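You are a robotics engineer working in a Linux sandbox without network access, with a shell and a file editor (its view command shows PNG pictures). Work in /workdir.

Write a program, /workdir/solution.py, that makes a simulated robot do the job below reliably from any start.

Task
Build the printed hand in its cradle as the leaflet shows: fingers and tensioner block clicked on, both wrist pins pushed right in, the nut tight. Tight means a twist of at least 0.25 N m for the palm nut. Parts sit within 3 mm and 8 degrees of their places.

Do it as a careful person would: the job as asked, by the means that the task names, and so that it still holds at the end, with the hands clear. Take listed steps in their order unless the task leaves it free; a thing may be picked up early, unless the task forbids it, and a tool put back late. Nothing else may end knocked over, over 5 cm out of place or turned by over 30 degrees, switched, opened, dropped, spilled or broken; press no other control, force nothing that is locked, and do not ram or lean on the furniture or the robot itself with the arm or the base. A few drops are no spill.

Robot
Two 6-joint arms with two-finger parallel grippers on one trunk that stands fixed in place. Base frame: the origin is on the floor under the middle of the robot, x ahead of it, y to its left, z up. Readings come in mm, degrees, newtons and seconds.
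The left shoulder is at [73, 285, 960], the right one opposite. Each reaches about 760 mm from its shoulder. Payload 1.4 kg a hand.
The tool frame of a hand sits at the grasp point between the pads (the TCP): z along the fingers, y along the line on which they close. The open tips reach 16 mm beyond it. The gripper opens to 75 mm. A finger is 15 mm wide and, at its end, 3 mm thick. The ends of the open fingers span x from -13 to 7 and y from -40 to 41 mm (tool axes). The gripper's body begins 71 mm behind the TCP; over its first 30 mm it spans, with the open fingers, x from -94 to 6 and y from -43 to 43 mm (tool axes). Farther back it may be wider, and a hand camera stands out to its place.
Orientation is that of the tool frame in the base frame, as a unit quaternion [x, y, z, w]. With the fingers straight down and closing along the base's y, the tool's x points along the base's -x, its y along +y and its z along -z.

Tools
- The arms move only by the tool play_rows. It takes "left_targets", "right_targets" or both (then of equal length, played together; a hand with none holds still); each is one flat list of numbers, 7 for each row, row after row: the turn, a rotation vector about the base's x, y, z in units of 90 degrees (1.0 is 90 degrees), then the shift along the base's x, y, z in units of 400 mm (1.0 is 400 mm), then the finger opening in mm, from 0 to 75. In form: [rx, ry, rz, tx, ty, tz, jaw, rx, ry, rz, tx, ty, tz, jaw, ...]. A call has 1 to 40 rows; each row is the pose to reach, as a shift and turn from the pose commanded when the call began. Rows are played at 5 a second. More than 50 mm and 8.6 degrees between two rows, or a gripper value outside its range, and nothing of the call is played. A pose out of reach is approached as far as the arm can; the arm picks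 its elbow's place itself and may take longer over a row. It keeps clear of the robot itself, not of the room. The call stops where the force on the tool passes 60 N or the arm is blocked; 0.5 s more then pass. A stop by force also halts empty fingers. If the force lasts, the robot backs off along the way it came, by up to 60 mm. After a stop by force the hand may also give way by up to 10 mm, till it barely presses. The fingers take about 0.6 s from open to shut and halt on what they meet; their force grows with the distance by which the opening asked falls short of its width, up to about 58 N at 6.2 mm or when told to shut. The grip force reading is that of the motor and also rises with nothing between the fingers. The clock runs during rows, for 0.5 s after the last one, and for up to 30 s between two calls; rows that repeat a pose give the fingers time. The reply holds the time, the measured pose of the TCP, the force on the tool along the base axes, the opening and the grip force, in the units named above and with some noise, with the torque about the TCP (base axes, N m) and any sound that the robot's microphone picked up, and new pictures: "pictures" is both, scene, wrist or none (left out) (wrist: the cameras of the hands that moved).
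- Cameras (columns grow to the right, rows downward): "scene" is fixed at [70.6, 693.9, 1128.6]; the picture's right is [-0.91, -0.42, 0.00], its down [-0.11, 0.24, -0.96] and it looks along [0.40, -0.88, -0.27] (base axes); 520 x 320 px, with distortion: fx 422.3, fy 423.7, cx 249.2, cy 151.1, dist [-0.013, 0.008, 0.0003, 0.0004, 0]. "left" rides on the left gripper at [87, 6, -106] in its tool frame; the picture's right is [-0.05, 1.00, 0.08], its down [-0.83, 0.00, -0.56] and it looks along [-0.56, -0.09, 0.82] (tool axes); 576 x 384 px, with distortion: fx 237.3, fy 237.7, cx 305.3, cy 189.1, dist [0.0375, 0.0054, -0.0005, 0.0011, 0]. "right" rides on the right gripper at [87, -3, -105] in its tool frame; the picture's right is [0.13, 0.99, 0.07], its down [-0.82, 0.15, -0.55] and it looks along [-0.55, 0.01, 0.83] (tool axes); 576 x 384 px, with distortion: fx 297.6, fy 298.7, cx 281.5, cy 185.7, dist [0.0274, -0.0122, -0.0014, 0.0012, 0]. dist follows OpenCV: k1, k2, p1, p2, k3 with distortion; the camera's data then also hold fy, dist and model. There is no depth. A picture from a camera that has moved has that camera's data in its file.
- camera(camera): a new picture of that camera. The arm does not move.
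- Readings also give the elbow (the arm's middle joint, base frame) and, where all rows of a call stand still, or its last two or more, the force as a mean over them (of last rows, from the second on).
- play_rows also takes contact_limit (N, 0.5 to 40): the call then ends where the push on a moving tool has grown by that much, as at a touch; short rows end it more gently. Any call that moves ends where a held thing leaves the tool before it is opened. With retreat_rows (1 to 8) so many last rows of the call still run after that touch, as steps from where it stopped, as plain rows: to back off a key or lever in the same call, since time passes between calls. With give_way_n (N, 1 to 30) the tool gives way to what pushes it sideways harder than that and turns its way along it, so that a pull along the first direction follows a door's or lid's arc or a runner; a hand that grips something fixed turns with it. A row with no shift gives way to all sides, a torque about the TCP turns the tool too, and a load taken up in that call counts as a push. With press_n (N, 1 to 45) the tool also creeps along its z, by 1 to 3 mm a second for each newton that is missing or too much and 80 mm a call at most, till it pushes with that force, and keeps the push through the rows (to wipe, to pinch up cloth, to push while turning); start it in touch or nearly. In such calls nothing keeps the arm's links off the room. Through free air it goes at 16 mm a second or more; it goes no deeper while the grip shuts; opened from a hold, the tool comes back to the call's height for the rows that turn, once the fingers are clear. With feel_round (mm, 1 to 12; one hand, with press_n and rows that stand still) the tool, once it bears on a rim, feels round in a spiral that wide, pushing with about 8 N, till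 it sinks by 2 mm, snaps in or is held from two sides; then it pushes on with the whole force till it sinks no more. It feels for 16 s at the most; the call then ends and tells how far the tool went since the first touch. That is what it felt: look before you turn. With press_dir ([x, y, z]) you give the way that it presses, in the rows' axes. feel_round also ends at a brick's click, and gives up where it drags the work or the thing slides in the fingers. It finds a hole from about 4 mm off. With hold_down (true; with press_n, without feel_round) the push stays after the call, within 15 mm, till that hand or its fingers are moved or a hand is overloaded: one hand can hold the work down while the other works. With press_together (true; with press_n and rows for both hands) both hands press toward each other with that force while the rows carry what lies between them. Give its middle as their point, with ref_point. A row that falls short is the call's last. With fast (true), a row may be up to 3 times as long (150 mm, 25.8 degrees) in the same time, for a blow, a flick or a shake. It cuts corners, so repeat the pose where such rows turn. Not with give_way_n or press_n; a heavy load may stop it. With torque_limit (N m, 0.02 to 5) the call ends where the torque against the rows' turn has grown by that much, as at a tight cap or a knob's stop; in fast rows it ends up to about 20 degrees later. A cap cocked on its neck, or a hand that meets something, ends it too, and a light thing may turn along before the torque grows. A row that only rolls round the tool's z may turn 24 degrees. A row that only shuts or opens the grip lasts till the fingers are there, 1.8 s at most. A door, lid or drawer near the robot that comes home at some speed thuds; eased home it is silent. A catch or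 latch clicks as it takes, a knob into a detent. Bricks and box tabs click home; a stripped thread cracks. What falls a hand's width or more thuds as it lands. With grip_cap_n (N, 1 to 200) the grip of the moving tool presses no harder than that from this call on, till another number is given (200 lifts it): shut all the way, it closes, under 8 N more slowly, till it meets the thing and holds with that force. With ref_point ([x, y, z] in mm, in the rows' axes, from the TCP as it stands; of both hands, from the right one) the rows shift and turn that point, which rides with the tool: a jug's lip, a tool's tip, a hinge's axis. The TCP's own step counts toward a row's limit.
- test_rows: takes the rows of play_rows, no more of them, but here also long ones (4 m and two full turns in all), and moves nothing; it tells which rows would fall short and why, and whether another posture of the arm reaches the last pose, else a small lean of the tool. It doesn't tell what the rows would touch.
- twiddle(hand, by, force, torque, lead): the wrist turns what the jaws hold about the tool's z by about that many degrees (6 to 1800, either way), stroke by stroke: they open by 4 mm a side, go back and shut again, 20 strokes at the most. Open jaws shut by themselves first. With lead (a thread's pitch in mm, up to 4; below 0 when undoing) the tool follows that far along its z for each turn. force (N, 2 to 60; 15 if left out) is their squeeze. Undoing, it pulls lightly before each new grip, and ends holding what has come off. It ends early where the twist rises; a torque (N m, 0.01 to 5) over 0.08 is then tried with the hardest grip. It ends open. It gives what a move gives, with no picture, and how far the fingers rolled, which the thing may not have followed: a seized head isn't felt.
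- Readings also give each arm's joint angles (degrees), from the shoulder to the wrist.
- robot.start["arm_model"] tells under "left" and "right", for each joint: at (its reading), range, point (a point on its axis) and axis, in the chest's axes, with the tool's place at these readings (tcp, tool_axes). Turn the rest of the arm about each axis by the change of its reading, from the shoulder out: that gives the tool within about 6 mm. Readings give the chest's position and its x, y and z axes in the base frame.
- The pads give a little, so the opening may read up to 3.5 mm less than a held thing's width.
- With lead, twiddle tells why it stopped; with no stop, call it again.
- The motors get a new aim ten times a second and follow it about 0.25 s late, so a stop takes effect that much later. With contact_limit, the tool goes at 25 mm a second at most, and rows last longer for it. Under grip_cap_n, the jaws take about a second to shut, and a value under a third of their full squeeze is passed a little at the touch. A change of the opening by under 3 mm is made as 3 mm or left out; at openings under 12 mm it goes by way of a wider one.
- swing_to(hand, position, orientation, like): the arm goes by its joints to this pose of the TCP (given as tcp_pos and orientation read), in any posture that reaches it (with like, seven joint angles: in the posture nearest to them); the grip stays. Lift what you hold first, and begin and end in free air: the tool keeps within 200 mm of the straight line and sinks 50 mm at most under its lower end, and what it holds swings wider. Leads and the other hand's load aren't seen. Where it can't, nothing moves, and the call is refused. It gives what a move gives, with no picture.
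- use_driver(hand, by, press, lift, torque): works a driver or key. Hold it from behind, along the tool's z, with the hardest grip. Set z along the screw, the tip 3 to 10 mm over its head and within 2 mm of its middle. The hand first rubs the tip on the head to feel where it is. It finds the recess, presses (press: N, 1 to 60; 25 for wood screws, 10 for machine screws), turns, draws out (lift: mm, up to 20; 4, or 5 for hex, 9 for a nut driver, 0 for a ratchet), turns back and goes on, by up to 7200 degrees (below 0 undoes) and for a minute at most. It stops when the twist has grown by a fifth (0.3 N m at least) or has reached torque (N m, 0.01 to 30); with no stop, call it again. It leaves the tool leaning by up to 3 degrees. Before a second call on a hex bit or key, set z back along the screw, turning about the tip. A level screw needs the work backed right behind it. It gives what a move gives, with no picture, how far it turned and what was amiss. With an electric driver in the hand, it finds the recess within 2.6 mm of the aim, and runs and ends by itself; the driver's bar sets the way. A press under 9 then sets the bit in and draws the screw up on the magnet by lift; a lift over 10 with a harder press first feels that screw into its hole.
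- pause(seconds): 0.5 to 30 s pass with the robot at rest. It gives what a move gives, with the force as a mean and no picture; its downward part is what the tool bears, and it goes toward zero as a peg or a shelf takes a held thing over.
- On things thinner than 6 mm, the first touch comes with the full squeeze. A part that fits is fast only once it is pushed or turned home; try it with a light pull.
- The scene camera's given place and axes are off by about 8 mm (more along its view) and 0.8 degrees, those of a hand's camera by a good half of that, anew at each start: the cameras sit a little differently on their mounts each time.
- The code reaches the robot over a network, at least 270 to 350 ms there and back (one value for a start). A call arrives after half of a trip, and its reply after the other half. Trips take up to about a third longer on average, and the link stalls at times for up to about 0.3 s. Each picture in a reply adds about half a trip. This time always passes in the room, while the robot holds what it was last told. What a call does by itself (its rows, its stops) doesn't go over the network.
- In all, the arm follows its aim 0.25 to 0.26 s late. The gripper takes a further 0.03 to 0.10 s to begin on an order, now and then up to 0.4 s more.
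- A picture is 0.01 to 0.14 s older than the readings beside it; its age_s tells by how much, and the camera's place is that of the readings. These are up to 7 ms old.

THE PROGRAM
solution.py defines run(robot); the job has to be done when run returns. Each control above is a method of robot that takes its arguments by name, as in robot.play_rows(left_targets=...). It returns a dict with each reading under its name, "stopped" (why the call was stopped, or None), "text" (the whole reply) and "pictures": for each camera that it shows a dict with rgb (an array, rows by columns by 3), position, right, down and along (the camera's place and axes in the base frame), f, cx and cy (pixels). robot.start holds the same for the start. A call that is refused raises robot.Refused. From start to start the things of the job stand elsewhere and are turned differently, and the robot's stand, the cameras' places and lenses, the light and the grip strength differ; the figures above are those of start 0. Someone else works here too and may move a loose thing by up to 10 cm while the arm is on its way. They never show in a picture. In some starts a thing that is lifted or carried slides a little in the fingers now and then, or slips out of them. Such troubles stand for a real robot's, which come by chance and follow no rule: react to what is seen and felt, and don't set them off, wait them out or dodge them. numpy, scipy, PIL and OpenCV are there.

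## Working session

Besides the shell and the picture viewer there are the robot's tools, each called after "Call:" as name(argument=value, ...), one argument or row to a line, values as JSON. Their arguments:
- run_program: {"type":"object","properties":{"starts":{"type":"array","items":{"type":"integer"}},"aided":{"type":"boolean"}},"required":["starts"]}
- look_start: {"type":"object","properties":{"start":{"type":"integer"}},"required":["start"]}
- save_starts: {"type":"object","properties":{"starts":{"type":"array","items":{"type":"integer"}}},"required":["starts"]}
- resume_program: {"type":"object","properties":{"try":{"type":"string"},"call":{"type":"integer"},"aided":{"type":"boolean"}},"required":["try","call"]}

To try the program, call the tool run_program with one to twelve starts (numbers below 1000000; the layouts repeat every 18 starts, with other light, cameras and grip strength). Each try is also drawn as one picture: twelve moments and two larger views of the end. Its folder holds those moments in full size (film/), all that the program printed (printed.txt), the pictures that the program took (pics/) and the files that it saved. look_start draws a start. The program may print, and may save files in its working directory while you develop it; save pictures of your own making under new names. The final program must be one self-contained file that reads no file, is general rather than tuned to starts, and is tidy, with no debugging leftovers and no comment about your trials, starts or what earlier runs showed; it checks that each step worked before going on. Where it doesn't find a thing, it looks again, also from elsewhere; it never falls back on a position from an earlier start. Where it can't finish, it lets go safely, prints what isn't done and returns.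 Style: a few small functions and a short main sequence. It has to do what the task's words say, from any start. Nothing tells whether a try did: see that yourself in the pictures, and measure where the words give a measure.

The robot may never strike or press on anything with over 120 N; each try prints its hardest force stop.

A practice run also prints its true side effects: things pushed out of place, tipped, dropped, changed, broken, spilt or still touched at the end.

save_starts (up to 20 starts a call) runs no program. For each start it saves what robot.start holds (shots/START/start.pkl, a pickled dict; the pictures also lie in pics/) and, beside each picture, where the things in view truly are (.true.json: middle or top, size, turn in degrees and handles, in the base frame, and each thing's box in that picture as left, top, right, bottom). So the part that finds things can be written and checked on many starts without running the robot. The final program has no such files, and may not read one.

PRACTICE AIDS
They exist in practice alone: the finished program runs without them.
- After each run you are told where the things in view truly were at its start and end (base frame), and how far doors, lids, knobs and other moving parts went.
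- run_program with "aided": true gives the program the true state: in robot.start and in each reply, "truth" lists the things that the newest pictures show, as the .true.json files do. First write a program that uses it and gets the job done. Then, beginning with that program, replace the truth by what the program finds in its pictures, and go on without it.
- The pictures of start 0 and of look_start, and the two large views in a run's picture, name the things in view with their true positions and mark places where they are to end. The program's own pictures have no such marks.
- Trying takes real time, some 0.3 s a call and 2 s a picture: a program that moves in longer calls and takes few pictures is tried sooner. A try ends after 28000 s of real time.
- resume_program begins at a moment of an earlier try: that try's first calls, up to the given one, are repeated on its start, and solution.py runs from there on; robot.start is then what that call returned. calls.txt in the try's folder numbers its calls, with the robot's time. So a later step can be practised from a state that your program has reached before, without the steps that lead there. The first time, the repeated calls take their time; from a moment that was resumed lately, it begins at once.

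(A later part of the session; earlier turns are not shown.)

```bash
cd /workdir; ps aux | grep -v grep | grep python | cut -c1-250; cat dev/hues.py; ls /tmp/hue_*.pkl; cat src/40_arm.py
```

```text
import sys,io,glob
exec(open('/workdir/dev/replay.py').read().replace('/workdir/solution.py','/tmp/sol_039.py'))
OUT=sys.stdout; sys.stdout=io.StringIO(); VS=[]; TR={}
_wrap(Arm,'photograph',lambda out,arm:(VS.append(out),[TR.__setitem__(tuple(t['centre']),t) for t in LOG.truth or []]))
def stop(*a): raise Stop()
Builder.look_closer=stop; Builder.add=stop
for name in sys.argv[1:]:
    VS.clear(); TR.clear(); b=replay(name,45); w=b.world; row=[]; data={}
    for p in [b.parts[i] for i in (4,3,2,9,8,7)]:
        if not p.frame: row.append('   --      '); continue
        px=[]
        for v in w.witnesses(VS,p,w.middle(p))[:4]:
            s=w.track(v,p,4,.6,FIRM)
            if not s: continue
            sh=p.shape; pix=v.pixels(moved(s.pose,sh.skin)); ok=v.shows(pix)&~sh.hides(inv(s.pose)[:3,3],sh.skin)&(sh.skin_paints=='own')
            px.append(np.c_[np.float32(v.read(v.hsv,pix[ok])),v.read(v.rgb,pix[ok]),np.full(ok.sum(),v.arm.side=='left'),np.full(ok.sum(),norm(s.pose[:3,3]))])
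        px=np.vstack(px); t=min(TR.values(),key=lambda t:norm(np.array(t['centre'])-w.middle(p))) if TR else None
        L=max(t['size'])/w.scale if t else 0; data[p.name]=(px,L,t)
        h=(px[:,0]+180)%360-180; good=(px[:,3:6].max(1)<245)&(px[:,1]>np.median(px[:,1]))
        row.append('%3.0f/%3.0f L%2.0f'%(np.median(h),np.median(h[good]),L))
    pickle.dump(data,open(f'/tmp/hue_{name}.pkl','wb')); print(name.ljust(13),' | '.join(row),file=OUT,flush=True)
/tmp/hue_039_start109.pkl
/tmp/hue_039_start112.pkl
/tmp/hue_039_start114.pkl
/tmp/hue_039_start115.pkl
/tmp/hue_039_start117.pkl
# ---------------------------------------------------------------- arms

SET_OFF, UPPER_ARM, FOREARM, WRIST, TOOL = 20.0, 264.0, 252.2, 74.0, np.array([44, 0, 166.3])
LIMITS = np.array([[-140, -85, 13, -86.5, -85, -116], [140, 115, 158, 86.5, 85, 116]])
STIFFNESS = np.array([80, 80, 80, 10, 10, 10]) * np.pi / 180  # N m a degree
FRICTION = np.array([0.26, 0.29, 0.41, 0.33, 0.33, 0.24])  # how far a moving joint without load trails its aim
TAKE_UP = np.array([0.19, 0.08, 0.16, 0.5, 0.14, 0.12])  # the turn over which its friction changes sides
PAD, FINGERTIP = np.array([[-2, 0, 8], [5.7, 0, 14.2]])
OUT_OF_REACH = 'a pose was out of reach'


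def forward(q):
    """The tool's pose, seen from the arm's foot, at joint angles q."""
    lean = np.cumsum(q[1:4])
    wrist = np.array([UPPER_ARM, FOREARM, WRIST]) @ np.exp(1j * np.radians(lean))
    return (at(yaw=q[0]) @ pose((0, lean[2], 0), (SET_OFF + wrist.imag, 0, wrist.real))
            @ pose((q[4], 0, 0)) @ at(yaw=q[5]) @ at(*TOOL))


def inverse(T):
    """Joint angles for one or many tool poses. Out of reach, the elbow is past its limit."""
    x, y, z = np.moveaxis(T[..., :3, 3] - T[..., :3, :3] @ TOOL, -1, 0)
    bearing = np.arctan2(y, x)
    axes = (T[..., 0, :3] + 1j * T[..., 1, :3]) * np.exp(-1j * bearing)[..., None]
    lean = np.arctan2(axes[..., 2].real, T[..., 2, 2])
    reach = z + 1j * (np.hypot(x, y) - SET_OFF) - WRIST * np.exp(1j * lean)
    elbow = np.arccos(np.clip((abs(reach) ** 2 - UPPER_ARM ** 2 - FOREARM ** 2) / (2 * UPPER_ARM * FOREARM), -1, 0.975))
    shoulder = np.angle(reach / (UPPER_ARM + FOREARM * np.exp(1j * elbow)))
    return np.degrees(np.stack([bearing, shoulder, elbow, (lean - shoulder - elbow + np.pi) % (2 * np.pi) - np.pi,
                                -np.arcsin(axes[..., 2].imag), np.arctan2(axes[..., 0].imag, axes[..., 1].imag)], -1))


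def lead(q, force, point, torque=0):
    """How far past q the joints have to aim for a force at a point and a torque about z, all in the tool's frame."""
    steps = np.array([twist(inv(forward(q) @ at(*point)) @ forward(q + step) @ at(*point)) for step in np.degrees(np.eye(6) / 1000)])
    return (steps[:, 3:] @ force + 1000 * np.radians(steps[:, 2]) * torque) / STIFFNESS


def strain(q):
    """A cost that grows as the joints near their limits, and is endless beyond them."""
    room = np.minimum(q - LIMITS[0], LIMITS[1] - q) / (1, 1, 2.5, 1, 1, 1)
    return np.where(room.min(-1) < 2, np.inf, 12 * (ramp(room, 14, 2) ** 2).sum(-1))


def sag(q):
    """How far the joints give under the arm's own weight."""
    upper, fore, hand = np.moveaxis(np.sin(np.radians(np.cumsum(q[..., 1:4], axis=-1))), -1, 0)
    return np.multiply.outer(0.3 * upper + 0.17 * fore, np.eye(6)[1]) + np.multiply.outer(0.45 * hand, np.eye(6)[3])


def camera_pose(data):
    T = at(*data['position'])
    T[:3, :3] = Rotation.from_matrix(np.transpose([data['right'], data['down'], data['along']])).as_matrix()
    return T


class Trouble(Exception):
    """A step did not work."""


class Arm:
    """One arm. Its poses are true ones: the readings, corrected by what the camera has seen."""

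    def __init__(self, robot, side, estimate, sounds):
        self.robot, self.side, self.estimate, self.sounds = robot, side, estimate, sounds
        self.foot = Frame(estimate, None, at(60, 300 if side == 'left' else -300, 960), (0.3, 0.5, 0.1, 12, 12, 4))
        self.offsets = estimate.unknowns(0.8, 0.8, 0.8, 3, 3, 3)
        self.q, self.drag, self.bias = np.zeros((3, 6))
        self.note(robot.start)
        self.aim, self.jaw, self.view, self.astray = self.q, 75, None, False
        bracket = inv(self.foot.base @ forward(self.q)) @ camera_pose(robot.start['pictures'][side])
        self.bracket = Frame(estimate, None, bracket, (0.4, 0.4, 0.4, 8, 8, 15))
        home = np.array([0, 20, 75, 85, 0, 0])
        estimate.learn(self.unknowns(), lambda: np.r_[(self.real(home) - self.foot.base @ forward(home))[:3, 3] / 3, 0, 0, 0])

    def note(self, reply):
        T = at(*reply[self.side + '_tcp_pos'])
        T[:3, :3] = Rotation.from_quat(reply[self.side + '_orientation']).as_matrix()
        q = inverse(inv(self.foot.base) @ T)
        self.q, self.drag, self.opening = q, self.drags([q])[0], reply[self.side + '_opening']
        self.force, self.torque = np.array([reply[self.side + '_ft_force'], reply[self.side + '_wrist_torque']])
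        self.posture = list(map(float, reply[self.side + '_joint angles']))
        self.sounds.update(sound for sound in ('snap', 'pop') if sound in reply.get('heard', ''))
        return reply

    def drags(self, path):
        """How far friction holds each joint back along a path from here."""
        drags = [self.drag]
        for q, turn in zip(path, np.diff([self.q, *path], axis=0)):
            load = sag(q) * np.eye(6)[1]
            full = np.sign(turn) * (FRICTION + 1.55 * load) - 0.5 * load
            drags.append(full + (drags[-1] - full) * np.exp(-abs(turn) / TAKE_UP))
        return np.array(drags[1:])

    def unknowns(self):
        return np.r_[self.foot.own, self.offsets]

    def real(self, q):
        return self.foot.pose() @ forward(q + self.estimate.x[self.offsets] + sag(q))

    def find_camera(self, data):
        """Learns from the fingers in a picture how the camera sits on its bracket."""
        picture, jaws = Picture(data), Shape(jaw_solids(self.side, self.opening))
        seen = inv(self.bracket.base)
        poses = shifted(seen, around(12, 1), around(12, 1), around(26, 2))
        index = jaws.edges(self.bracket.base[:3, 3], 400)
        seen = poses[picture.agreement(jaws, poses, index, 2).argmax()]
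        for _ in range(2):
            seen, _ = picture.fit(jaws, seen, jaws.edges(inv(seen)[:3, 3]), (0.4, 0.4, 0.4, 5, 5, 5))
        self.estimate.learn(self.bracket.own, lambda: twist(self.bracket.pose() @ seen) / 0.2)
        self.estimate.solve()

    def photograph(self):
        self.view = View(self, self.robot.camera(camera=self.side)['pictures'][self.side], self.opening)
        return self.view

    def correction(self):
        return self.view.tool.local() if self.view else np.eye(4)

    def tool(self):
        return self.real(self.q) @ self.correction()

    def joints(self, T):
        q = inverse(inv(self.foot.pose()) @ T @ inv(self.correction()))
        return q - sag(q) - self.estimate.x[self.offsets]

    def strain(self, T):
        """The cost of a pose, which has to be within reach both as it is read and as it truly is."""
        q = self.joints(T)
        q[..., 2] = np.minimum(q[..., 2], inverse(inv(self.foot.base) @ T)[..., 2])
        return strain(q)

    def play(self, aims, **options):
        """Sends the arm through the given joint angles. Returns why it did not get to the last, if so."""
        start, poses = forward(self.aim), []
        for a, b in itertools.pairwise([self.aim, *aims]):
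            step = twist(inv(forward(a)) @ forward(b))
            poses += map(forward, np.linspace(a, b, int(max(norm(step[:3]) / 8.3, norm(step[3:]) / 45)) + 2)[1:])
        rows = [[*twist(T @ inv(start))[:3] / 90, *(T - start)[:3, 3] / 400, self.jaw] for T in poses]
        reply = self.note(self.robot.play_rows(**{self.side + '_targets': np.ravel(rows).tolist()}, **options))
        mishap = reply['stopped'] or any(key.startswith(self.side + ' hand') for key in reply) and OUT_OF_REACH
        self.aim = aims[-1]
        if mishap:
            self.steady()
        return mishap

    def steady(self):
        """Makes the pose that the arm has got to the commanded one, which a call that ends early leaves open."""
        T, self.aim, self.astray = self.foot.base @ forward(self.q), self.q, True
        with contextlib.suppress(self.robot.Refused):
            self.note(self.robot.swing_to(hand=self.side, position=T[:3, 3].tolist(), like=self.posture,
                                          orientation=Rotation.from_matrix(T[:3, :3]).as_quat().tolist()))
            self.astray = False

    def follow(self, waypoints, pace=32):
        """Moves through free air by way of the given joint angles. Tells whether all were within reach."""
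        path = []
        for a, b in itertools.pairwise([self.q, *np.clip(waypoints, *LIMITS)]):
            steps = [twist(inv(A) @ B) for A, B in itertools.pairwise(map(forward, np.linspace(a, b, 6)))]
            count = 5 * max(max(norm(step[:3]) / 7, norm(step[3:]) / pace) for step in steps)
            path += list(np.linspace(a, b, int(count) + 2)[1:])
        for batch in np.array_split(path + self.drags(path) + self.bias, len(path) // 20 + 1):
            mishap = self.play(batch)
            if mishap is OUT_OF_REACH:
                return False
            if mishap:
                raise Trouble(mishap)
        self.bias = 0.65 * self.bias + 0.23 * np.clip(self.aim - self.q - self.drag, -2, 2) * (len(path) < 6)
        return True

    def glide(self, T):
        start = self.tool()
        step = twist(inv(start) @ T)
        shares = np.linspace(0, 1, int(norm(step[3:]) / 12) + 2)[1:]
        return self.follow([self.joints(start @ untwist(step * share)) for share in shares])

    def rise(self, height):
        self.glide(at(z=height) @ self.tool())
        if self.astray:
            self.steady()

    def settle(self, T, within):
        """Moves to a pose till the tool is within the given distance, or distances along x, y and z."""
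        for leeway in (1, 1, 1, 1, 1, 1, 1.3, 1.6, 2, 3):
            if norm((self.tool() - T)[:3, 3] / within) < leeway and near(self.tool(), T, 7, leeway) or not self.glide(T):
                break
        if not near(self.tool(), T, 7, 3):
            raise Trouble('the hand was held up')

    def pushing(self, q, force, point):
        """The lead for a force, which is made to lean outwards where the aim would otherwise turn too far from the hand."""
        q, outward = q + self.estimate.x[self.offsets], at(yaw=q[0])[:3, 0] * norm(force)
        for slant in np.linspace(0, 0.36, 13):
            ahead = lead(q, (force + slant * outward) @ forward(q)[:3, :3], point)
            turn = norm(twist(inv(forward(q)) @ forward(q + ahead))[:3])
            if turn < 26:
                return ahead
        return ahead * min(1, 29 / turn)

    def press(self, T, force=0, point=PAD, rows=4, way=Z):
        """Moves to a pose, or through several, where the tool may touch something, and pushes against a way at a point of it."""
        path = self.joints(np.reshape(T, (-1, 4, 4)))
        first, *others = path + self.drags(path) + self.bias + self.pushing(path[0], -force * way, point)
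        rows = max(rows, min(int(abs(first - self.aim).max() / 1.5), 16))
        return self.play([*np.linspace(self.aim, first, rows + 1)[1:], *others])

    def creep(self, T, offset):
        """Moves in a straight line from an offset towards a pose, till it is there or bears lightly on something."""
        way = unit(offset)
        for share in np.linspace(1, 0, int(norm(offset) / 4) + 2)[1:]:
            goal = at(*share * offset) @ T
            self.press(goal, rows=1)
            error = (self.tool() - goal)[:3, 3]
            if error @ way > 4:
                break
            self.bias -= 0.3 * (self.joints(at(*error * (1 - way * Z)) @ goal) - self.joints(goal))
        self.press(goal, 4 if error @ way > 4 else 4 * way[2], way=way)

    def snap_in(self, forces, point, axis=(0, 0, 0)):
        """Presses down on a point harder and harder, each time rocking about an axis through it, till something snaps."""
        T = self.tool()
        poses = [pose(turn, point) @ at(*-point) @ T for turn in np.outer(np.linspace(-1, 5, 9 if any(axis) else 1), axis)]
        for force in forces:
            if 'snap' in self.sounds or self.press(poses, force, moved(inv(T), point)) or norm(self.force) > 49:
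                break
        self.press(T)

    def turn(self, poses, torque):
        """Moves through the given poses with a light push along the fingers and a torque about them."""
        path = self.joints(poses)
        return self.play(path + self.drags(path) + self.bias + [lead(q, 5 * Z, (0, 0, 0), torque) for q in path])

    def aloft(self, T):
        """A pose over T from which the arm can swing round, clear of the table's things and of the trunk."""
        spot = (T - self.foot.base)[:2, 3]
        spot = self.foot.base[:2, 3] + unit(spot) * np.clip(norm(spot), 280, 430)
        return at(*spot - T[:2, 3], max(0, 900 - T[2, 3])) @ T

    def travel(self, T):
        start = self.tool()
        waypoints = [T] if near(start, T, 70, 25) else [self.aloft(start), self.aloft(T), T]
        self.follow(self.joints(np.array(waypoints)))

    def park(self):
        rest = self.real(np.array([70 if self.side == 'left' else -70, 16, 80, 82, 0, 0]))
        if not near(self.tool(), rest, 30, 10):
            self.travel(rest)

    def grip(self, jaw, force=200):
        self.jaw = min(jaw, 75)
        self.play([self.aim] * 3, grip_cap_n=force)
```

```bash
cd /workdir; cat src/60_plan.py
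```

```text
# ---------------------------------------------------------------- the parts, in the leaflet's order

SIDES_AND_BACK = 90 * X, -90 * X, 180 * X
# Where a fingertip can hold the hand down.
ON_PALM = [(46, y, 20.7) for y in range(-40, 41, 10)] + [(27.7, 0, 27), (15, -37.3, 20.7), (20, 38.7, 20.7), (-10.5, 26, 20.7)]
ON_LINKS = [moved(knuckle, (x, 0, 18.1)) for knuckle, *_ in FINGERS.values() for x in (-16, 13, 24)]


class Part(Thing):
    """A loose part. It goes to its place on a base from an offset, the entry, where it may first touch.

    Each grip is a point, a closing direction and a width; those as wide as the first serve to mount the part.
    For a part that clicks on, clicks is the force with which it may be pressed down while it is held.
    """

    def __init__(self, name, colour, solids, base, place, entry, grips, falls=(), turns=(0,), lean=12, clicks=0):
        super().__init__(name, colour, solids)
        self.base, self.places, self.entry = base, [place @ at(yaw=turn) for turn in turns], entry
        self.grips, self.lean, self.clicks = grips, lean, clicks
        self.touched, self.mounted, self.done, self.mishaps = False, False, False, []
        self.rests += [self.touching(pose(fall)) for fall in falls]


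def finger_part(name, colour, solids, base, place, end):
    grips = [((20, 0, 9.5), Y, 16.4), ((17, 0, 9), Z, 18), ((end / 2 - 3.6, 0, 9), X, end + 7.3)]  # the first clears the fork
    return Part(f'{colour} {name}', colour, solids, base, place, 13 * Z, grips, SIDES_AND_BACK, clicks=22)


def wrist_pin(name, cuff, side):
    solids = [(prism(circle(0, 0, 9.6, 6), -11.1, 0, 0), 'own'), (prism(circle(0, 0, 2.9), 0, 16.2, 0), 'steel')]
    return Part(name, 'black', solids, cuff, at(54.4, 41.5 * side, 14.4, -90 * side), 16 * side * Y,
                [((-12.5, 0, 0), Y, 19.2), ((3, 0, 0), X, 28.2), ((-2, 0, 0), Y, 18)], [-90 * Y], lean=-24)


def kit(cradle):
    palm = Part('palm', 'blue', palm_solids(), cradle, at(), 8.5 * Z,
                [((3.5, 0, 14), unit(Y + skew * X), 14.8) for skew in (0, 0.5, -0.5)] + [((-22, 0, 12), Y, 64.6)])
    links = [finger_part('link', colour, link_solids(length), palm, knuckle, length + 7.3)
             for colour, (knuckle, length, _, _) in FINGERS.items()]
    for link in links[:3]:
        link.clicks = 12  # more would tip the palm, or pry an earlier link off
    tips = [finger_part('tip', link.colour, tip_solids(length), link, at(joint), length)
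            for link, (_, joint, length, _) in zip(links, FINGERS.values())]
    bar = Part('tendon bar', 'pink', [slab(6.9, 24.4, 14.2), dot(0, 0, 3.6, 14.2)], palm, at(27.7, 0, 4.1), 23 * Z,
               [((0, 0, 10), Y, 48.8), ((0, 0, 8), X, 13.8), ((0, 0, 7), Z, 14.6)], (90 * Y, -90 * Y), (0, 180))
    cover = Part('cover', 'white', cover_solids(), palm, at(0, 0, 20.7), 16.6 * Z, [((14.9, 0, 7.5), X, 53)])
    nut = Part('nut', 'brass', [(prism(circle(0, 0, 12.4, 24), 0, 11.4), 'own'), dot(0, 0, 3.2, 11.4)], palm,
               at(2.2, 0, 37.3), 1 * Z, [((0, 0, 8.5), Y, 24.8)], turns=range(0, 360, 20), lean=0)
    cuff = Part('cuff', 'blue', cuff_solids(), palm, at(-78.2), 24 * Z,
                [((0, 0, 52), Y, 14.6), ((0, 0, 52), X, 25.4), ((54, 37, 15), Y, 6), ((54, -37, 15), Y, 6)])
    pins = [wrist_pin('first wrist pin', cuff, -1), wrist_pin('second wrist pin', cuff, 1)]
    block = Part('tensioner block', 'white', block_solids(), cuff, at(z=43.1), 9.7 * Z,
                 [((0, 0, 10), Y, 27.6), ((0, 0, 9), X, 39.6), ((0, 0, 8.5), Z, 17.4)], SIDES_AND_BACK, (0, 180), clicks=4)
    return [palm, *links, *tips, bar, cover, nut, cuff, *pins, block]


# ---------------------------------------------------------------- planning

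TRUNK = Shape([(box(-100, 166, -440, 440, 789, 864), 'own')]
              + [(prism(circle(60, y, 70), 864, 1040), 'own') for y in (300, -300)], 100)
Grasp = collections.namedtuple('Grasp', 'cost arm hold width opening slack mounts')


@functools.cache
def gripper_points(side, opening):
    bulk = [box(-94, 0, -45, 45, -90, -69), prism(circle(-44, 0, 36, 8), -200, -90), box(0, 99, -20, 20, -131, -112)]
    shape = Shape(jaw_solids(side, opening) + [(corners, 'bulk') for corners in bulk], 4)
    return np.vstack([shape.points, shape.corners])


def clearance(world, arm, T, opening, part, part_pose):
    """The room that the open gripper has at pose T, with the part lying at part_pose."""
    points = gripper_points(arm.side, round(min(opening, 75)))
    as_read = moved(arm.foot.base @ forward(arm.joints(T)), points)
    allowance, points = 0.05 * norm((points - PAD) * (1, 0.3, 1), axis=1), moved(T, points)
    room = np.minimum(points[:, 2] - world.level + 6 - allowance, world.distances(points, part, part_pose))
    from_trunk = TRUNK.depths(np.vstack([points, as_read])).min()
    return min((room - allowance).min(), from_trunk, from_trunk / 3)


def grasps(world, arms, part, T, slacks=((0, 0, 0),)):
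    """All ways to hold a part that lies at pose T. With slack, the closing jaws turn the part into line."""
    down = -T[2, :3]
    for (number, (point, axis, width)), sign in itertools.product(enumerate(part.grips), (1, -1)):
        if abs(axis @ down) > 0.5:
            continue
        allowed = [slack for slack in slacks if np.radians(abs(slack[0])) * width < np.ptp(part.shape.corners @ down) / 2]
        square = at(*np.multiply(point, world.scale))
        square[:3, 0], square[:3, 1] = unit(np.cross(sign * axis, down)), sign * axis
        square[:3, 2] = np.cross(square[:3, 0], square[:3, 1])
        for lean in range(-54, 61, 6):
            hold = square @ pose((0, -lean, 0)) @ at(*-PAD * (part.lean != 0, 1, 1))
            deepest = ((moved(hold, [(5.7, 0, 14.2), (-6.4, 0, 14.2)]) - square[:3, 3]) @ down).max()
            hold = at(*(6 * world.scale - deepest) * down) @ hold
            mounts = width == part.grips[0][2] and down[2] < -0.9 and abs(lean - part.lean) <= (18 if part.lean else 0)
            for arm, slack, place in itertools.product(arms, allowed, part.places[:len(part.places) // 2 or 1]):
                cost = 4 * (number > 0) + ((lean - part.lean) / 10) ** 2 + norm(slack)
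                across = (width * world.scale + 14 * abs(np.sin(np.radians(slack[2])))) / np.cos(np.radians(slack[2]))
                yield Grasp(cost, arm, inv(part.places[0]) @ place @ hold, width * world.scale, across, slack,
                            mounts and not any(slack))


def tool_pose(grasp, T):
    rise = np.sin(np.radians(abs(grasp.slack[0]))) * grasp.opening / 2
    return at(z=rise) @ T @ grasp.hold @ pose(grasp.slack, PAD) @ at(*-PAD)


def feasible(world, part, T, options, gap, most=10, least_room=0):
    """The cheapest grasps that reach the part at pose T and have room with the jaws a gap wider than the part."""
    opened = [grasp._replace(opening=grasp.opening + gap) for grasp in options]
    rated = [grasp._replace(cost=grasp.cost + grasp.arm.strain(tool) + 15 * sum(near(tool, other, 60, 15) for other in part.mishaps) ** 2)
             for grasp in opened for tool in [tool_pose(grasp, T)]]
    chosen = []
    for grasp in sorted(rated, key=cost_of):
        if grasp.cost < np.inf and sum(other.arm is grasp.arm for other in chosen) < most:
            room = clearance(world, grasp.arm, tool_pose(grasp, T), grasp.opening, part, T)
            if room > least_room:
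                chosen.append(grasp._replace(cost=grasp.cost + max(3 - room, 0) ** 2))
    return sorted(chosen, key=cost_of)


def cost_of(option):
    return option[0]


def cheapest(options):
    if not options:
        raise Trouble('it cannot be reached')
    return options[0]


def mountings(world, arms, part):
    """The grasps with which a part can be put in its place."""
    found = []
    for place in part.places[:2]:
        T = part.base.pose() @ world.rescaled(place)
        found += feasible(world, part, T, [grasp for grasp in grasps(world, arms, part, T) if grasp.mounts], 4)
    if not found:
        raise Trouble('its place cannot be reached')
    return sorted(found, key=cost_of)


def pickups(world, arms, part, most=10):
    slacks = [(0, 0, 0)] + [(roll, 0, yaw) for roll in (-24, -12, 0, 12, 24) for yaw in (-40, -20, 0, 20, 40) if roll or yaw]
    for allowed, gap, least_room in ((slacks[:1], 12, 0), (slacks, 9, 0), (slacks, 7, -2.5)):
        found = feasible(world, part, part.pose(), grasps(world, arms, part, part.pose(), allowed), gap, most, least_room)
        if found:
            break
    return found


def straddling(a, b, lean):
    """The tool's pose with a fingertip on each of two points."""
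    T = at(*(a + b) / 2)
    T[:3, 0], T[:3, 1] = unit(np.cross(Z, b - a)), unit(b - a)
    T[:3, 2] = np.cross(T[:3, 0], T[:3, 1])
    return T @ pose((0, -lean, 0)) @ at(-5.7 if lean > 0 else 6.4, 0, -14.2)


def effort(arm, T, force=0):
    """What it costs an arm to be at pose T and press down there."""
    q = arm.joints(T)
    ahead = lead(q, -force * T[2, :3], FINGERTIP) if strain(q) < np.inf else 0 * q
    return arm.strain(T) + min(strain(q + ahead), 30) + norm(ahead) / 3 + 16 * (1 + T[2, 2])


def plan_bridge(world, arms, part, seat, palm, span):
    """How to press a part on with the fingertips: the arm, its pose and opening, the point to load and the axis to rock about.

    On a finger's part, one fingertip presses while the other, at most a span away, keeps the palm from tipping.
    """
    spot = seat @ world.rescaled(at(part.shape.middle[0], 0, 18))
    if part.colour in FINGERS:
        anchors = moved(inv(spot) @ palm.pose(), np.multiply(ON_PALM + ON_LINKS * (part.base is not palm), world.scale))
        stances = [(abs(b[1]) / 5 - 550 / b[0], 0 * b, b, unit(b)) for b in anchors if b[0] < -30 and norm(b) < span]
    else:
        stances = [(0, 6 * axis, -6 * axis, 0 * axis) for axis in (X, Y)]
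    options = [(cost + effort(arm, T, 50), arm, T, norm(b - a) - 2.7, moved(spot, 14 * back), spot[:3, :3] @ np.cross(back, Z))
               for (cost, a, b, back), arm, way, lean in itertools.product(stances, arms, (1, -1), range(-21, 46, 6))
               for T in [straddling(*moved(spot, (a, b)[::way]), lean)]]
    return cheapest(sorted(options, key=cost_of))[1:]


def plan_overview(arms, palm):
    """An arm and a pose with its camera over the hand's middle line, from where both wrist pins show against the plate."""
    poses = [palm.pose() @ at(-24, 0, 68, yaw) @ pose((0, 180 - lean, 0), (lean + ahead, 0, 0))
             for yaw, lean, ahead in itertools.product((0, 180), range(-12, 31, 6), (10, 30))]
    return min(itertools.product(arms, poses), key=lambda option: effort(*option))


def plan_tap(world, arms, part, T, spot):
    """How to stand before a spot on a part at pose T so that an opening fingertip meets it along the spot's x."""
    options = [Grasp(((lean - 6) / 10) ** 2, arm, spot @ at(-21, yaw=yaw) @ pose((0, 180 - lean, 0)) @ at(*-FINGERTIP * Z),
                     0, 0, (0, 0, 0), False) for arm, yaw, lean in itertools.product(arms, (90, -90), range(-18, 37, 6))]
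    return cheapest(feasible(world, part, T, options, 26, least_room=-np.inf))


def plan_stroke(arm, centre):
    """The longest run of poses that turn the tool clockwise about a point, each as upright as the arm's reach allows."""
    tilts = [pose(lean * unit(np.cross((centre - arm.foot.base)[:3, 3], Z)), centre[:3, 3]) for lean in np.arange(0, 4, 0.25)]
    poses = np.array([[tilt @ at(yaw=yaw) @ pose(180 * X) @ at(2.5, 0, -10) for tilt in tilts] for yaw in range(0, 360, 7)])
    poses = poses[np.arange(len(poses)), (arm.strain(poses) < np.inf).argmax(1)]
    poses = poses[np.argsort(arm.joints(poses)[:, 5])]
    return max(np.split(poses, np.flatnonzero(arm.strain(poses) == np.inf)), key=len)[1:]


def cells(points):
    """Columns and rows in a map of the table."""
    return np.int32((points[:, :2] + (0, 1100)) / 2)


def free_poses(world, part, cradle, rest):
    """Poses on the table, lying on the given face, that leave a part room; and that room."""
    lying = world.rescaled(at(*-moved(rest, part.shape.middle)[:2]) @ rest)
    poses = np.vstack([shifted(at(450, 0, world.level, yaw) @ lying, around(260, 20), around(900, 20))
                       for yaw in range(0, 360, 15)])
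    free = np.zeros((1100, 450), np.uint8)
    cv2.fillConvexPoly(free, cells(moved(cradle.pose(), [(220, 520, 0), (-98, 520, 0), (-160, 0, 0), (-98, -520, 0), (220, -520, 0)])), 1)
    free[:, :95] = 0
    for thing in world.things:
        if thing.frame and thing is not part:
            cv2.fillConvexPoly(free, cv2.convexHull(cells(moved(thing.pose(), thing.shape.corners * world.scale))), 0)
    rim = part.shape.corners[ConvexHull(moved(rest, part.shape.corners)[:, :2]).vertices]
    probes = np.vstack([rim, part.shape.skin[:int(part.shape.radius)]])
    distances, room = 2 * cv2.distanceTransform(free, cv2.DIST_L2, 5), np.inf
    for probe in np.insert(probes * world.scale, 3, 1, axis=1):
        column, row = cells(poses @ probe).T
        room = np.minimum(room, distances[row, column])
    return poses[room > 8], room[room > 8]


def plan_rest(world, arm, part, cradle):
    """A pose on the table where an arm can lay down the part that it holds."""
    poses, room = free_poses(world, part, cradle, nearest_rest(part.rests, part.pose()))
    return poses[(arm.strain(poses @ inv(part.frame.local())) - np.minimum(room, 60) + 99 * (poses[:, 0, 3] < 300)).argmin()]


def has_room(world, part, grasp, T):
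    return clearance(world, grasp.arm, T @ grasp.hold, grasp.width + 12, part, T) > 0


def tipping(world, part, options, before, after):
    """A part that is turned from one face to another is let go a little early, and tips over by itself.

    Returns its pose at that moment, seen from where it comes to lie, and the grasps that can get it there.
    """
    early = world.rescaled(inv(after) @ part.touching(pose(twist(before @ inv(after))[:3] / 4) @ after))
    afield = at(1500, 0, world.level) @ [world.rescaled(before), world.rescaled(after) @ early]
    return early, [grasp for grasp in options for upward in [(afield[1] @ grasp.hold)[2]]
                   if upward[2] < -0.45 and abs(upward[1]) < 0.3 and all(has_room(world, part, grasp, T) for T in afield)]


def plan_relay(world, arms, part, cradle, mounting):
    """A grasp and a pose on the table that bring a part nearer to where one of the mounting grasps can take it."""
    now = nearest_rest(part.rests, part.pose())
    first = pickups(world, arms, part, 10 if now is part.rests[0] else 60)
    for rest in sorted(part.rests, key=lambda rest: (-round(rest[2, 2]), rest is not now)):
        early, usable = tipping(world, part, first, now, rest)
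        onward = [grasp for better in part.rests if round(better[2, 2] - rest[2, 2]) == 1
                  for grasp in tipping(world, part, grasps(world, arms, part, rest), rest, better)[1]] or mounting
        if not usable:
            continue
        poses, room = free_poses(world, part, cradle, rest)
        leaving = np.array([grasp.cost + 10 * (1 + (rest @ early @ grasp.hold)[2, 2]) + grasp.arm.strain(poses @ early @ grasp.hold)
                            for grasp in usable])
        taking = np.array([grasp.cost + grasp.arm.strain(poses @ grasp.hold) for grasp in onward])
        costs = (leaving.min(0) + taking.min(0) + 10 * ramp(room, 40, 8)
                 + norm(poses[:, :2, 3] - part.pose()[:2, 3], axis=1) / 200 + 4 * ramp(poses[:, 0, 3], 340, 240))
        for i in np.argsort(costs)[:min(300, np.isfinite(costs).sum())]:
            grasp, T = usable[leaving[:, i].argmin()], poses[i] @ early
            if has_room(world, part, grasp, T) and has_room(world, part, onward[taking[:, i].argmin()], poses[i]):
                return grasp, T
    return None


def plan_drag(world, arms, part):
    """A touch of the shut fingers on top of a part that the jaws can't get round, and a pose to slide it to."""
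    T, skin = part.pose(), moved(part.pose(), part.shape.skin * world.scale)
    top = min(skin[skin[:, 2] > skin[:, 2].max() - 1.5], key=lambda point: norm(point - world.middle(part)))
    touches = []
    for arm, bearing, lean, roll in itertools.product(arms, range(0, 360, 30), range(10, 61, 10), range(0, 360, 30)):
        tool = at(*top, bearing) @ pose((0, 180 - lean, 0)) @ at(*-FINGERTIP * Z, roll)
        touches.append(Grasp(lean / 5, arm, inv(T) @ at(z=abs(tool[2, :2]) @ (6, 3) + 1) @ tool, 0, 0, (0, 0, 0), False))
    touches, options = feasible(world, part, T, touches, 0, 30), []
    for length, bearing in itertools.product((40, 80, 120, 160), range(0, 360, 20)):
        shifts = np.outer(np.arange(length, 0, -20), at(yaw=bearing)[:3, 0])
        path = [at(*shift) @ T for shift in shifts]
        if all(world.distances(skin + shift, part, at()).min() > 0 for shift in shifts):
            options += [(grasp.cost + length / 8, path)
                        for grasp in feasible(world, part, path[0], grasps(world, arms, part, path[0]), 22, 1)[:1]]
    return next(((touch, path[0]) for _, path in sorted(options, key=cost_of) for touch in touches
                 if all(feasible(world, part, step, [touch], 0) for step in path)), None)


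def plan(world, arms, part, cradle):
    """How to take a part next: a grasp, and where to set it down first if it can't go straight to its place."""
    options = mountings(world, arms, part)
    for margin in (8, np.inf):
        onward = [grasp for grasp in options if grasp.cost < options[0].cost + margin]
        alike = [grasp._replace(hold=inv(place) @ part.places[0] @ grasp.hold) for grasp in onward for place in part.places]
        direct = feasible(world, part, part.pose(), alike, 8) if part.pose()[2, 2] > 0.9 else []
        relayed = None if direct and direct[0].cost < options[0].cost + 55 else plan_relay(world, arms, part, cradle, onward)
        if relayed:
            break
        if direct:
            return direct[0], None
    if not relayed or any(relayed[0].slack) and relayed[0].cost > 50:
        relayed = plan_drag(world, arms, part) or relayed
    if not relayed:
        raise Trouble('it cannot be reached')
    return relayed
```

```bash
cd /workdir; for r in 109 112 114 115 117 118 119 121 122 123 124 125; do echo "== $r"; grep -n -i "nut" runs/039_start$r/log.txt | grep -E "LOWER|RELEASE|LOCATE|TROUBLE|nut:" | cut -c1-170 | head -8; done
```

```text
== 109
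196:  #615 LOWER nut [-1.2 1.6 0.1 -0.4 -0.4 1.6] base [0.7 -1.0 0.1 0.5 0.1 0.4]
== 112
217:  #722 LOWER nut [-0.1 0.1 0.3 -0.3 -0.3 0.7] base [0.2 -0.3 -0.1 0.2 -0.0 0.3]
== 114
421:  #2052 LOWER nut [-0.6 1.0 0.2 -0.8 0.9 -2.4] base [0.2 -0.4 0.8 0.3 0.2 0.3]
== 115
209:  #656 LOWER nut [0.2 -0.4 0.5 0.8 0.4 -1.0] base [-0.1 -0.2 0.6 0.8 -0.2 0.4]
== 117
204:  #654 LOWER nut [0.3 -0.1 0.1 -0.1 0.4 0.6] base [0.4 -0.3 -0.2 0.7 0.1 0.3]
== 118
319:  #1055 LOWER nut [-0.1 0.2 0.5 0.5 -0.3 0.6] base [-0.1 -0.2 -0.4 1.0 0.1 0.4]
== 119
251:  #855 LOWER nut [-1.0 -0.3 1.1 0.3 -0.0 1.0] base [0.0 -0.5 -0.4 0.2 -0.5 0.3]
== 121
174:  #515 LOWER nut [-0.2 0.4 0.7 0.1 0.6 0.8] base [0.3 -0.5 -0.2 0.3 0.5 0.2]
== 122
211:  #705 LOWER nut [-0.0 -0.1 0.0 2.2 -0.3 2.2] base [0.1 -0.3 0.9 0.3 -0.5 0.3]
249:nut: it did not get tight
286:nut: it did not get tight
323:nut: it did not get tight
360:nut: it did not get tight
== 123
228:  #747 LOWER nut [-0.1 0.1 -0.4 -0.8 -0.2 2.3] base [0.6 -0.6 -0.1 1.2 0.1 0.4]
== 124
214:  #678 LOWER nut [-0.3 -0.2 -0.8 0.1 0.1 0.8] base [-0.2 -1.0 0.4 0.3 -0.1 0.7]
== 125
243:  #835 LOWER nut [0.1 -0.1 1.8 -0.1 -0.0 1.1] base [-0.1 -0.3 -1.1 0.6 0.4 0.4]
```

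```bash
cd /workdir; sed -n 205,218p runs/039_start122/log.txt | cut -c1-200; echo; sed -n 417,427p runs/039_start114/log.txt | cut -c1-200; echo;  sed -n 190,212p runs/039_start109/log.txt | cut -c1-200; cat dev/harness.py | head -120
```

```text
  #682 confirm True e=0.88 c=0.77 lat 0.2 ray 0.6 rot 0.9 
  #685 confirm True e=0.74 c=0.87 lat 0.2 ray -2.4 rot 1.0 
  #690 hold w=21.6 e=0.51 c=0.92 lat 1.4 ray -1.2 rot 0.9 [-0.0 -0.8 -0.0 -0.4 -0.1 -0.8] 
  #692 hold w=21.3 e=0.53 c=0.86 lat 0.2 ray -2.5 rot 3.7 [-0.2 2.1 -0.0 -0.8 -0.0 -0.9] 
  #697 hold w=21.3 e=0.63 c=0.86 lat 0.2 ray -2.5 rot 1.9 [-0.3 2.9 -0.1 -0.9 -0.1 -0.9] 
  #705 hold w=21.3 e=0.54 c=0.89 lat 0.1 ray -2.5 rot 1.4 [-0.1 3.3 -0.1 -0.9 -0.1 -0.9] 
  #705 LOWER nut [-0.0 -0.1 0.0 2.2 -0.3 2.2] base [0.1 -0.3 0.9 0.3 -0.5 0.3]
  #710 RESULT nut e=0.57 c=0.62 lat 4.2 ray -0.8 rot 0.2 [0.0 0.0 0.0 3.9 -1.3 0.2] 
  #719 WIND 0.00 z=37.3 2:0/11
  #731 WIND 0.00 z=37.3
  #743 WIND 0.00 z=37.3
  #753 WIND 0.00 z=37.3
  #762 WIND 0.00 z=37.3
  #775 WIND 0.00 z=37.3

  #2042 hold w=21.1 e=0.70 c=0.92 lat 0.5 ray -3.3 rot 0.6 [-0.2 -0.5 0.0 -0.4 0.2 -0.5] 
  #2044 hold w=21.1 e=0.57 c=0.77 lat 0.2 ray -3.5 rot 0.6 [-0.4 -0.5 0.1 -0.3 0.3 -0.6] 
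  #2046 hold w=21.1 e=0.51 c=0.48 lat 6.6 ray 0.2 rot 3.6 [-1.1 2.7 0.1 3.9 0.1 2.6] 
  #2052 hold w=21.1 e=0.38 c=0.49 lat 0.1 ray 0.1 rot 1.7 [-1.7 3.2 0.1 3.7 -0.1 2.7] 
  #2052 LOWER nut [-0.6 1.0 0.2 -0.8 0.9 -2.4] base [0.2 -0.4 0.8 0.3 0.2 0.3]
  #2057 RESULT nut e=0.70 c=0.52 lat 4.0 ray -4.9 rot 3.6 [0.0 0.0 0.1 -0.8 3.1 0.3] 
  #2070 WIND 0.07 z=37.3 2:6/3 7:7/4 7:4/4 7:7/6 7:3/5 4:5/3
  #2081 WIND 0.00 z=37.3
  #2089 WIND 0.00 z=37.3
  #2101 WIND 0.00 z=37.3
  #2113 WIND 0.00 z=37.3

  #596 confirm True e=0.90 c=0.72 lat 1.3 ray 0.4 rot 2.1 
  #599 confirm True e=0.85 c=0.81 lat 0.4 ray -1.1 rot 1.1 
  #603 hold w=21.1 e=0.66 c=0.92 lat 0.4 ray 0.2 rot 3.6 [0.8 2.0 0.1 -1.2 0.3 -1.3] 
  #605 hold w=21.1 e=0.65 c=0.86 lat 0.2 ray 0.4 rot 2.2 [0.8 3.7 0.1 -1.6 0.3 -1.4] 
  #608 hold w=21.1 e=0.71 c=0.88 lat 0.2 ray -1.0 rot 1.2 [0.7 4.2 0.0 -1.7 0.2 -1.4] 
  #615 hold w=21.1 e=0.60 c=0.89 lat 0.1 ray -0.0 rot 3.3 [0.7 5.1 0.0 -1.9 0.2 -1.4] 
  #615 LOWER nut [-1.2 1.6 0.1 -0.4 -0.4 1.6] base [0.7 -1.0 0.1 0.5 0.1 0.4]
  #620 RESULT nut e=0.56 c=0.26 lat 0.3 ray 0.9 rot 2.3 [-0.1 0.1 0.0 0.4 0.2 0.0] 
  #634 WIND 0.07 z=37.3 2:6/2 7:7/2 7:4/2 7:3/1 7:5/2 4:6/2
  #649 WIND 0.07 z=38.0 2:5/1 7:3/1 7:1/1 7:3/1 7:9/1 4:5/1
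  #664 WIND 0.06 z=37.5 2:6/2 7:3/2 7:8/2 7:3/2 7:4/2 4:5/2
  #679 WIND 0.07 z=36.9 2:4/2 7:8/2 7:5/2 7:6/2 7:3/2 4:6/1
  #693 WIND 0.07 z=36.3 2:6/1 7:9/1 7:5/1 7:5/1 7:5/1 4:4/1
  #708 WIND 0.07 z=35.6 2:9/2 7:6/1 7:6/2 7:5/2 7:5/3 4:4/2
  #723 WIND 0.08 z=35.0 2:7/2 7:8/1 7:4/1 7:3/2 7:7/3 4:5/2
  #739 WIND 0.04 z=34.4 2:5/2 7:1/1 7:5/1 7:4/2 7:0/2 4:7/2
  #754 WIND 0.08 z=33.3 2:8/2 7:4/1 7:10/2 7:5/2 7:9/2 4:8/2
  #769 WIND 0.07 z=32.9 2:8/2 7:6/1 7:3/2 7:4/2 7:4/2 4:6/2
  #785 WIND 0.73 z=32.3 2:8/2 7:8/1 7:1/2 7:29/2 2:55/2 2:91/2
  #786 FAST nut True real=1588
#786 t=152 PLAN cuff at [259 -102 742 -70 0] right cost 6 w 13 lean -7  
  #788 confirm True e=0.70 c=0.83 lat 1.2 ray -2.4 rot 2.2 | true [-0.8 0.1 0.9] -160 0
  #791 confirm True e=0.72 c=0.82 lat 2.0 ray -4.0 rot 2.3 | true [-0.0 1.6 0.7] -160 0


# ================= development harness
import pickle, sys, time, traceback, zlib
np.set_printoptions(suppress=True, precision=1, linewidth=200)
_run = run; ONLY = None
def _f(v, p=1): return '[' + ' '.join('%.*f' % (p, x) for x in v) + ']'
class Enough(BaseException): pass
class Logged:
    def __init__(s, robot):
        s.r, s.start, s.Refused, s.n, s.truth = robot, robot.start, robot.Refused, 0, None
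        s.f = None if getattr(robot, 'replay', 0) == 1 else open('log.pkl', 'wb'); s.put('start', {}, robot.start)
    def put(s, name, kw, r):
        if s.f: pickle.dump(zlib.compress(pickle.dumps((name, kw, r)), 1), s.f); s.f.flush()
    def __getattr__(s, name):
        def call(**kw):
            if s.n > (900 if ONLY else 2300) or time.time() - T0 > 6600: raise Enough()
            r = getattr(s.r, name)(**kw); s.n += 1; s.put(name, kw, r); s.last = r
            if r.get('truth') and r.get('pictures'): s.truth = r['truth']
            extra = [l for l in r['text'].split('\n') if not l.startswith(('t:', 'left_', 'right_', 'chest', 'left joints', 'right joints', 'picture', 'truth', 'stops so'))] if name != 'camera' else []
            o = {k: v for k, v in kw.items() if 'targets' not in k and k != 'press_dir'}
            if extra:
                h = kw.get('hand') or ('left' if 'left_targets' in kw else 'right')
                print(f'    #{s.n} {name} F={r.get(h + "_ft_force")} w={r.get(h + "_opening")}', ' | '.join(extra)[:300])
            return r
        return call
def _wrap(owner, name, after):
    f = getattr(owner, name) if owner else globals()[name]
    def g(*a, **k):
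        out = f(*a, **k); after(out, *a); return out
    setattr(owner, name, g) if owner else globals().__setitem__(name, g)
def _truth(w, p):
    if not LOG.truth or not p.frame: return ''
    m = w.middle(p); t = min(LOG.truth, key=lambda t: norm(np.array(t['centre']) - m) + 30 * (p.name.split()[-1] not in t['name']))
    return f"| true {_f(np.array(t['centre']) - m)} {t['yaw']:.0f} {t.get('tilt')}" if p.name.split()[-1] in t['name'] else ''
def _pose(T): return _f(np.r_[T[:3, 3], yaw_of(T), np.degrees(np.arccos(np.clip(T[2, 2], -1, 1)))], 0)
def _plan(out, w, arms, p, c):
    g, relay = out
    print(f'#{LOG.n} t={time.process_time():.0f} PLAN {p.name} at', _pose(p.pose()), *([g.arm.side, 'cost %.0f w %.0f' % (g.cost, g.width), 'lean %.0f' % np.degrees(np.arcsin(-(p.pose() @ g.hold)[2, 0])), g.slack if any(g.slack) else ''] if g else ['NONE']), '' if relay is None else f'relay {_pose(relay)}')
_wrap(None, 'plan', _plan)
_wrap(World, 'find', lambda out, w, t, views, *a: setattr(t, 'score', out) or len(views) < 18 and print(f'  #{LOG.n} find {t.name} {len(views)}v {t.score:.2f}', _pose(t.pose()) if out else 'NOT FOUND', _truth(w, t)))
def _track(out, w, v, t, *a):
    t.seen = out
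    if out:
        a, b = moved(out.pose, t.shape.middle), moved(w.seen_from(v, t.pose()), t.shape.middle)
        t.news = 'e=%.2f c=%.2f lat %.1f ray %.1f rot %.1f' % (out.edges, out.colours, norm(np.cross(a, unit(b))), norm(a) - norm(b), norm(twist(inv(out.pose) @ w.seen_from(v, t.pose()))[:3]))
    else: t.news = 'unseen'
_wrap(World, 'track', _track)
_wrap(Builder, 'confirm', lambda out, b, p: print(f'  #{LOG.n} confirm {out} {p.news}', _truth(b.world, p)))
_wrap(Builder, 'inspect_hold', lambda out, b, p, *a: print(f'  #{LOG.n} hold w={b.arm.opening} {p.news}', _f(twist(p.frame.local() @ b.grasp.hold)), _truth(b.world, p)))
def _off(b, p): return _f(twist(inv(b.seat(p)) @ p.pose()))
_wrap(Builder, 'lower', lambda out, b, p, *a: print(f'  #{LOG.n} LOWER {p.name}', _off(b, p), 'base', _off(b, p.base) if p.base is not b.cradle else ''))
_wrap(Builder, 'mount', lambda out, b, p, *a: print(f'  #{LOG.n} RESULT {p.name} {p.news}', _off(b, p), _truth(b.world, p)))
_wrap(Builder, 'fasten', lambda out, b, p: print(f'  #{LOG.n} FAST {p.name} True real={time.time() - T0:.0f}'))
_wrap(None, 'plan_bridge', lambda out, *a: print(f'  #{LOG.n} BRIDGE', out[0].side, '[%.0f]' % out[2], _f(out[0].joints(out[1]), 0)))
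_wrap(Builder, 'wind', lambda out, b, c, w: print(f'  #{LOG.n} WIND {out:.2f} z={b.parts[13].places[0][2, 3]:.1f}', *TQ) or TQ.clear()); TQ = []
_wrap(Arm, 'turn', lambda out, arm, poses, *a: TQ.append('%d:%.0f/%.0f' % (len(poses), 100 * arm.torque[2], norm((arm.tool() - poses[-1])[:3, 3]))))
def _press(out, arm, T, force=0, *a):
    if force > 4.5: print(f'      #{LOG.n} press {force:.0f}', _f(arm.force, 0), _f(arm.torque, 2), _f(twist(inv(np.reshape(T, (-1, 4, 4))[0]) @ arm.tool())), *map(str.upper, arm.sounds))
_wrap(Arm, 'press', _press)
T0 = time.time()
_add = Builder.add
def _add2(b, p):
    if p.base is not b.cradle and not p.base.mounted or ONLY and not any(word in p.name for word in ONLY): return
    try: return _add(b, p)
    except Trouble: print('NOT DONE', p.name)
    except Exception: traceback.print_exc(file=sys.stdout); raise Enough()
    if b.grasp: b.recover(p)
_dh = Builder.drive_home
Builder.drive_home = lambda b, pins: all(p.mounted for p in pins) and _dh(b, pins)
_wrap(Builder, 'gauge', lambda out, b, v, p: print(f'  #{LOG.n} GAUGE {p.name} {out:.1f} e={p.score:.2f}', 'cuff', _off(b, p.base), _truth(b.world, p)))
_wrap(Builder, 'tap', lambda out, b, p, *a: print(f'  #{LOG.n} TAP {p.name}'))
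_wrap(Builder, 'tug', lambda out, b, p: print(f'  #{LOG.n} TUG {p.name} {out}'))
Builder.add = _add2
_wrap(Builder, 'take_stock', lambda out, b: print('STOCK scale %.3f level %.1f' % (b.world.scale, b.world.level), _pose(b.cradle.pose()), _pose(b.world.things[-1].pose()), ' '.join('%.2f' % p.score if p.frame else 'NO:' + p.name for p in b.parts)))
_wrap(Builder, '__init__', lambda out, b, *a: globals().__setitem__('B', b))
def run(robot):
    global LOG
    LOG = Logged(robot); out = sys.stdout
    if LOG.f: sys.stdout = open('log.txt', 'w', buffering=1)
    try: _run(LOG)
    except Enough: print('ENOUGH Error')
    except Exception: traceback.print_exc(file=sys.stdout)
    finally: sys.stdout = out
```

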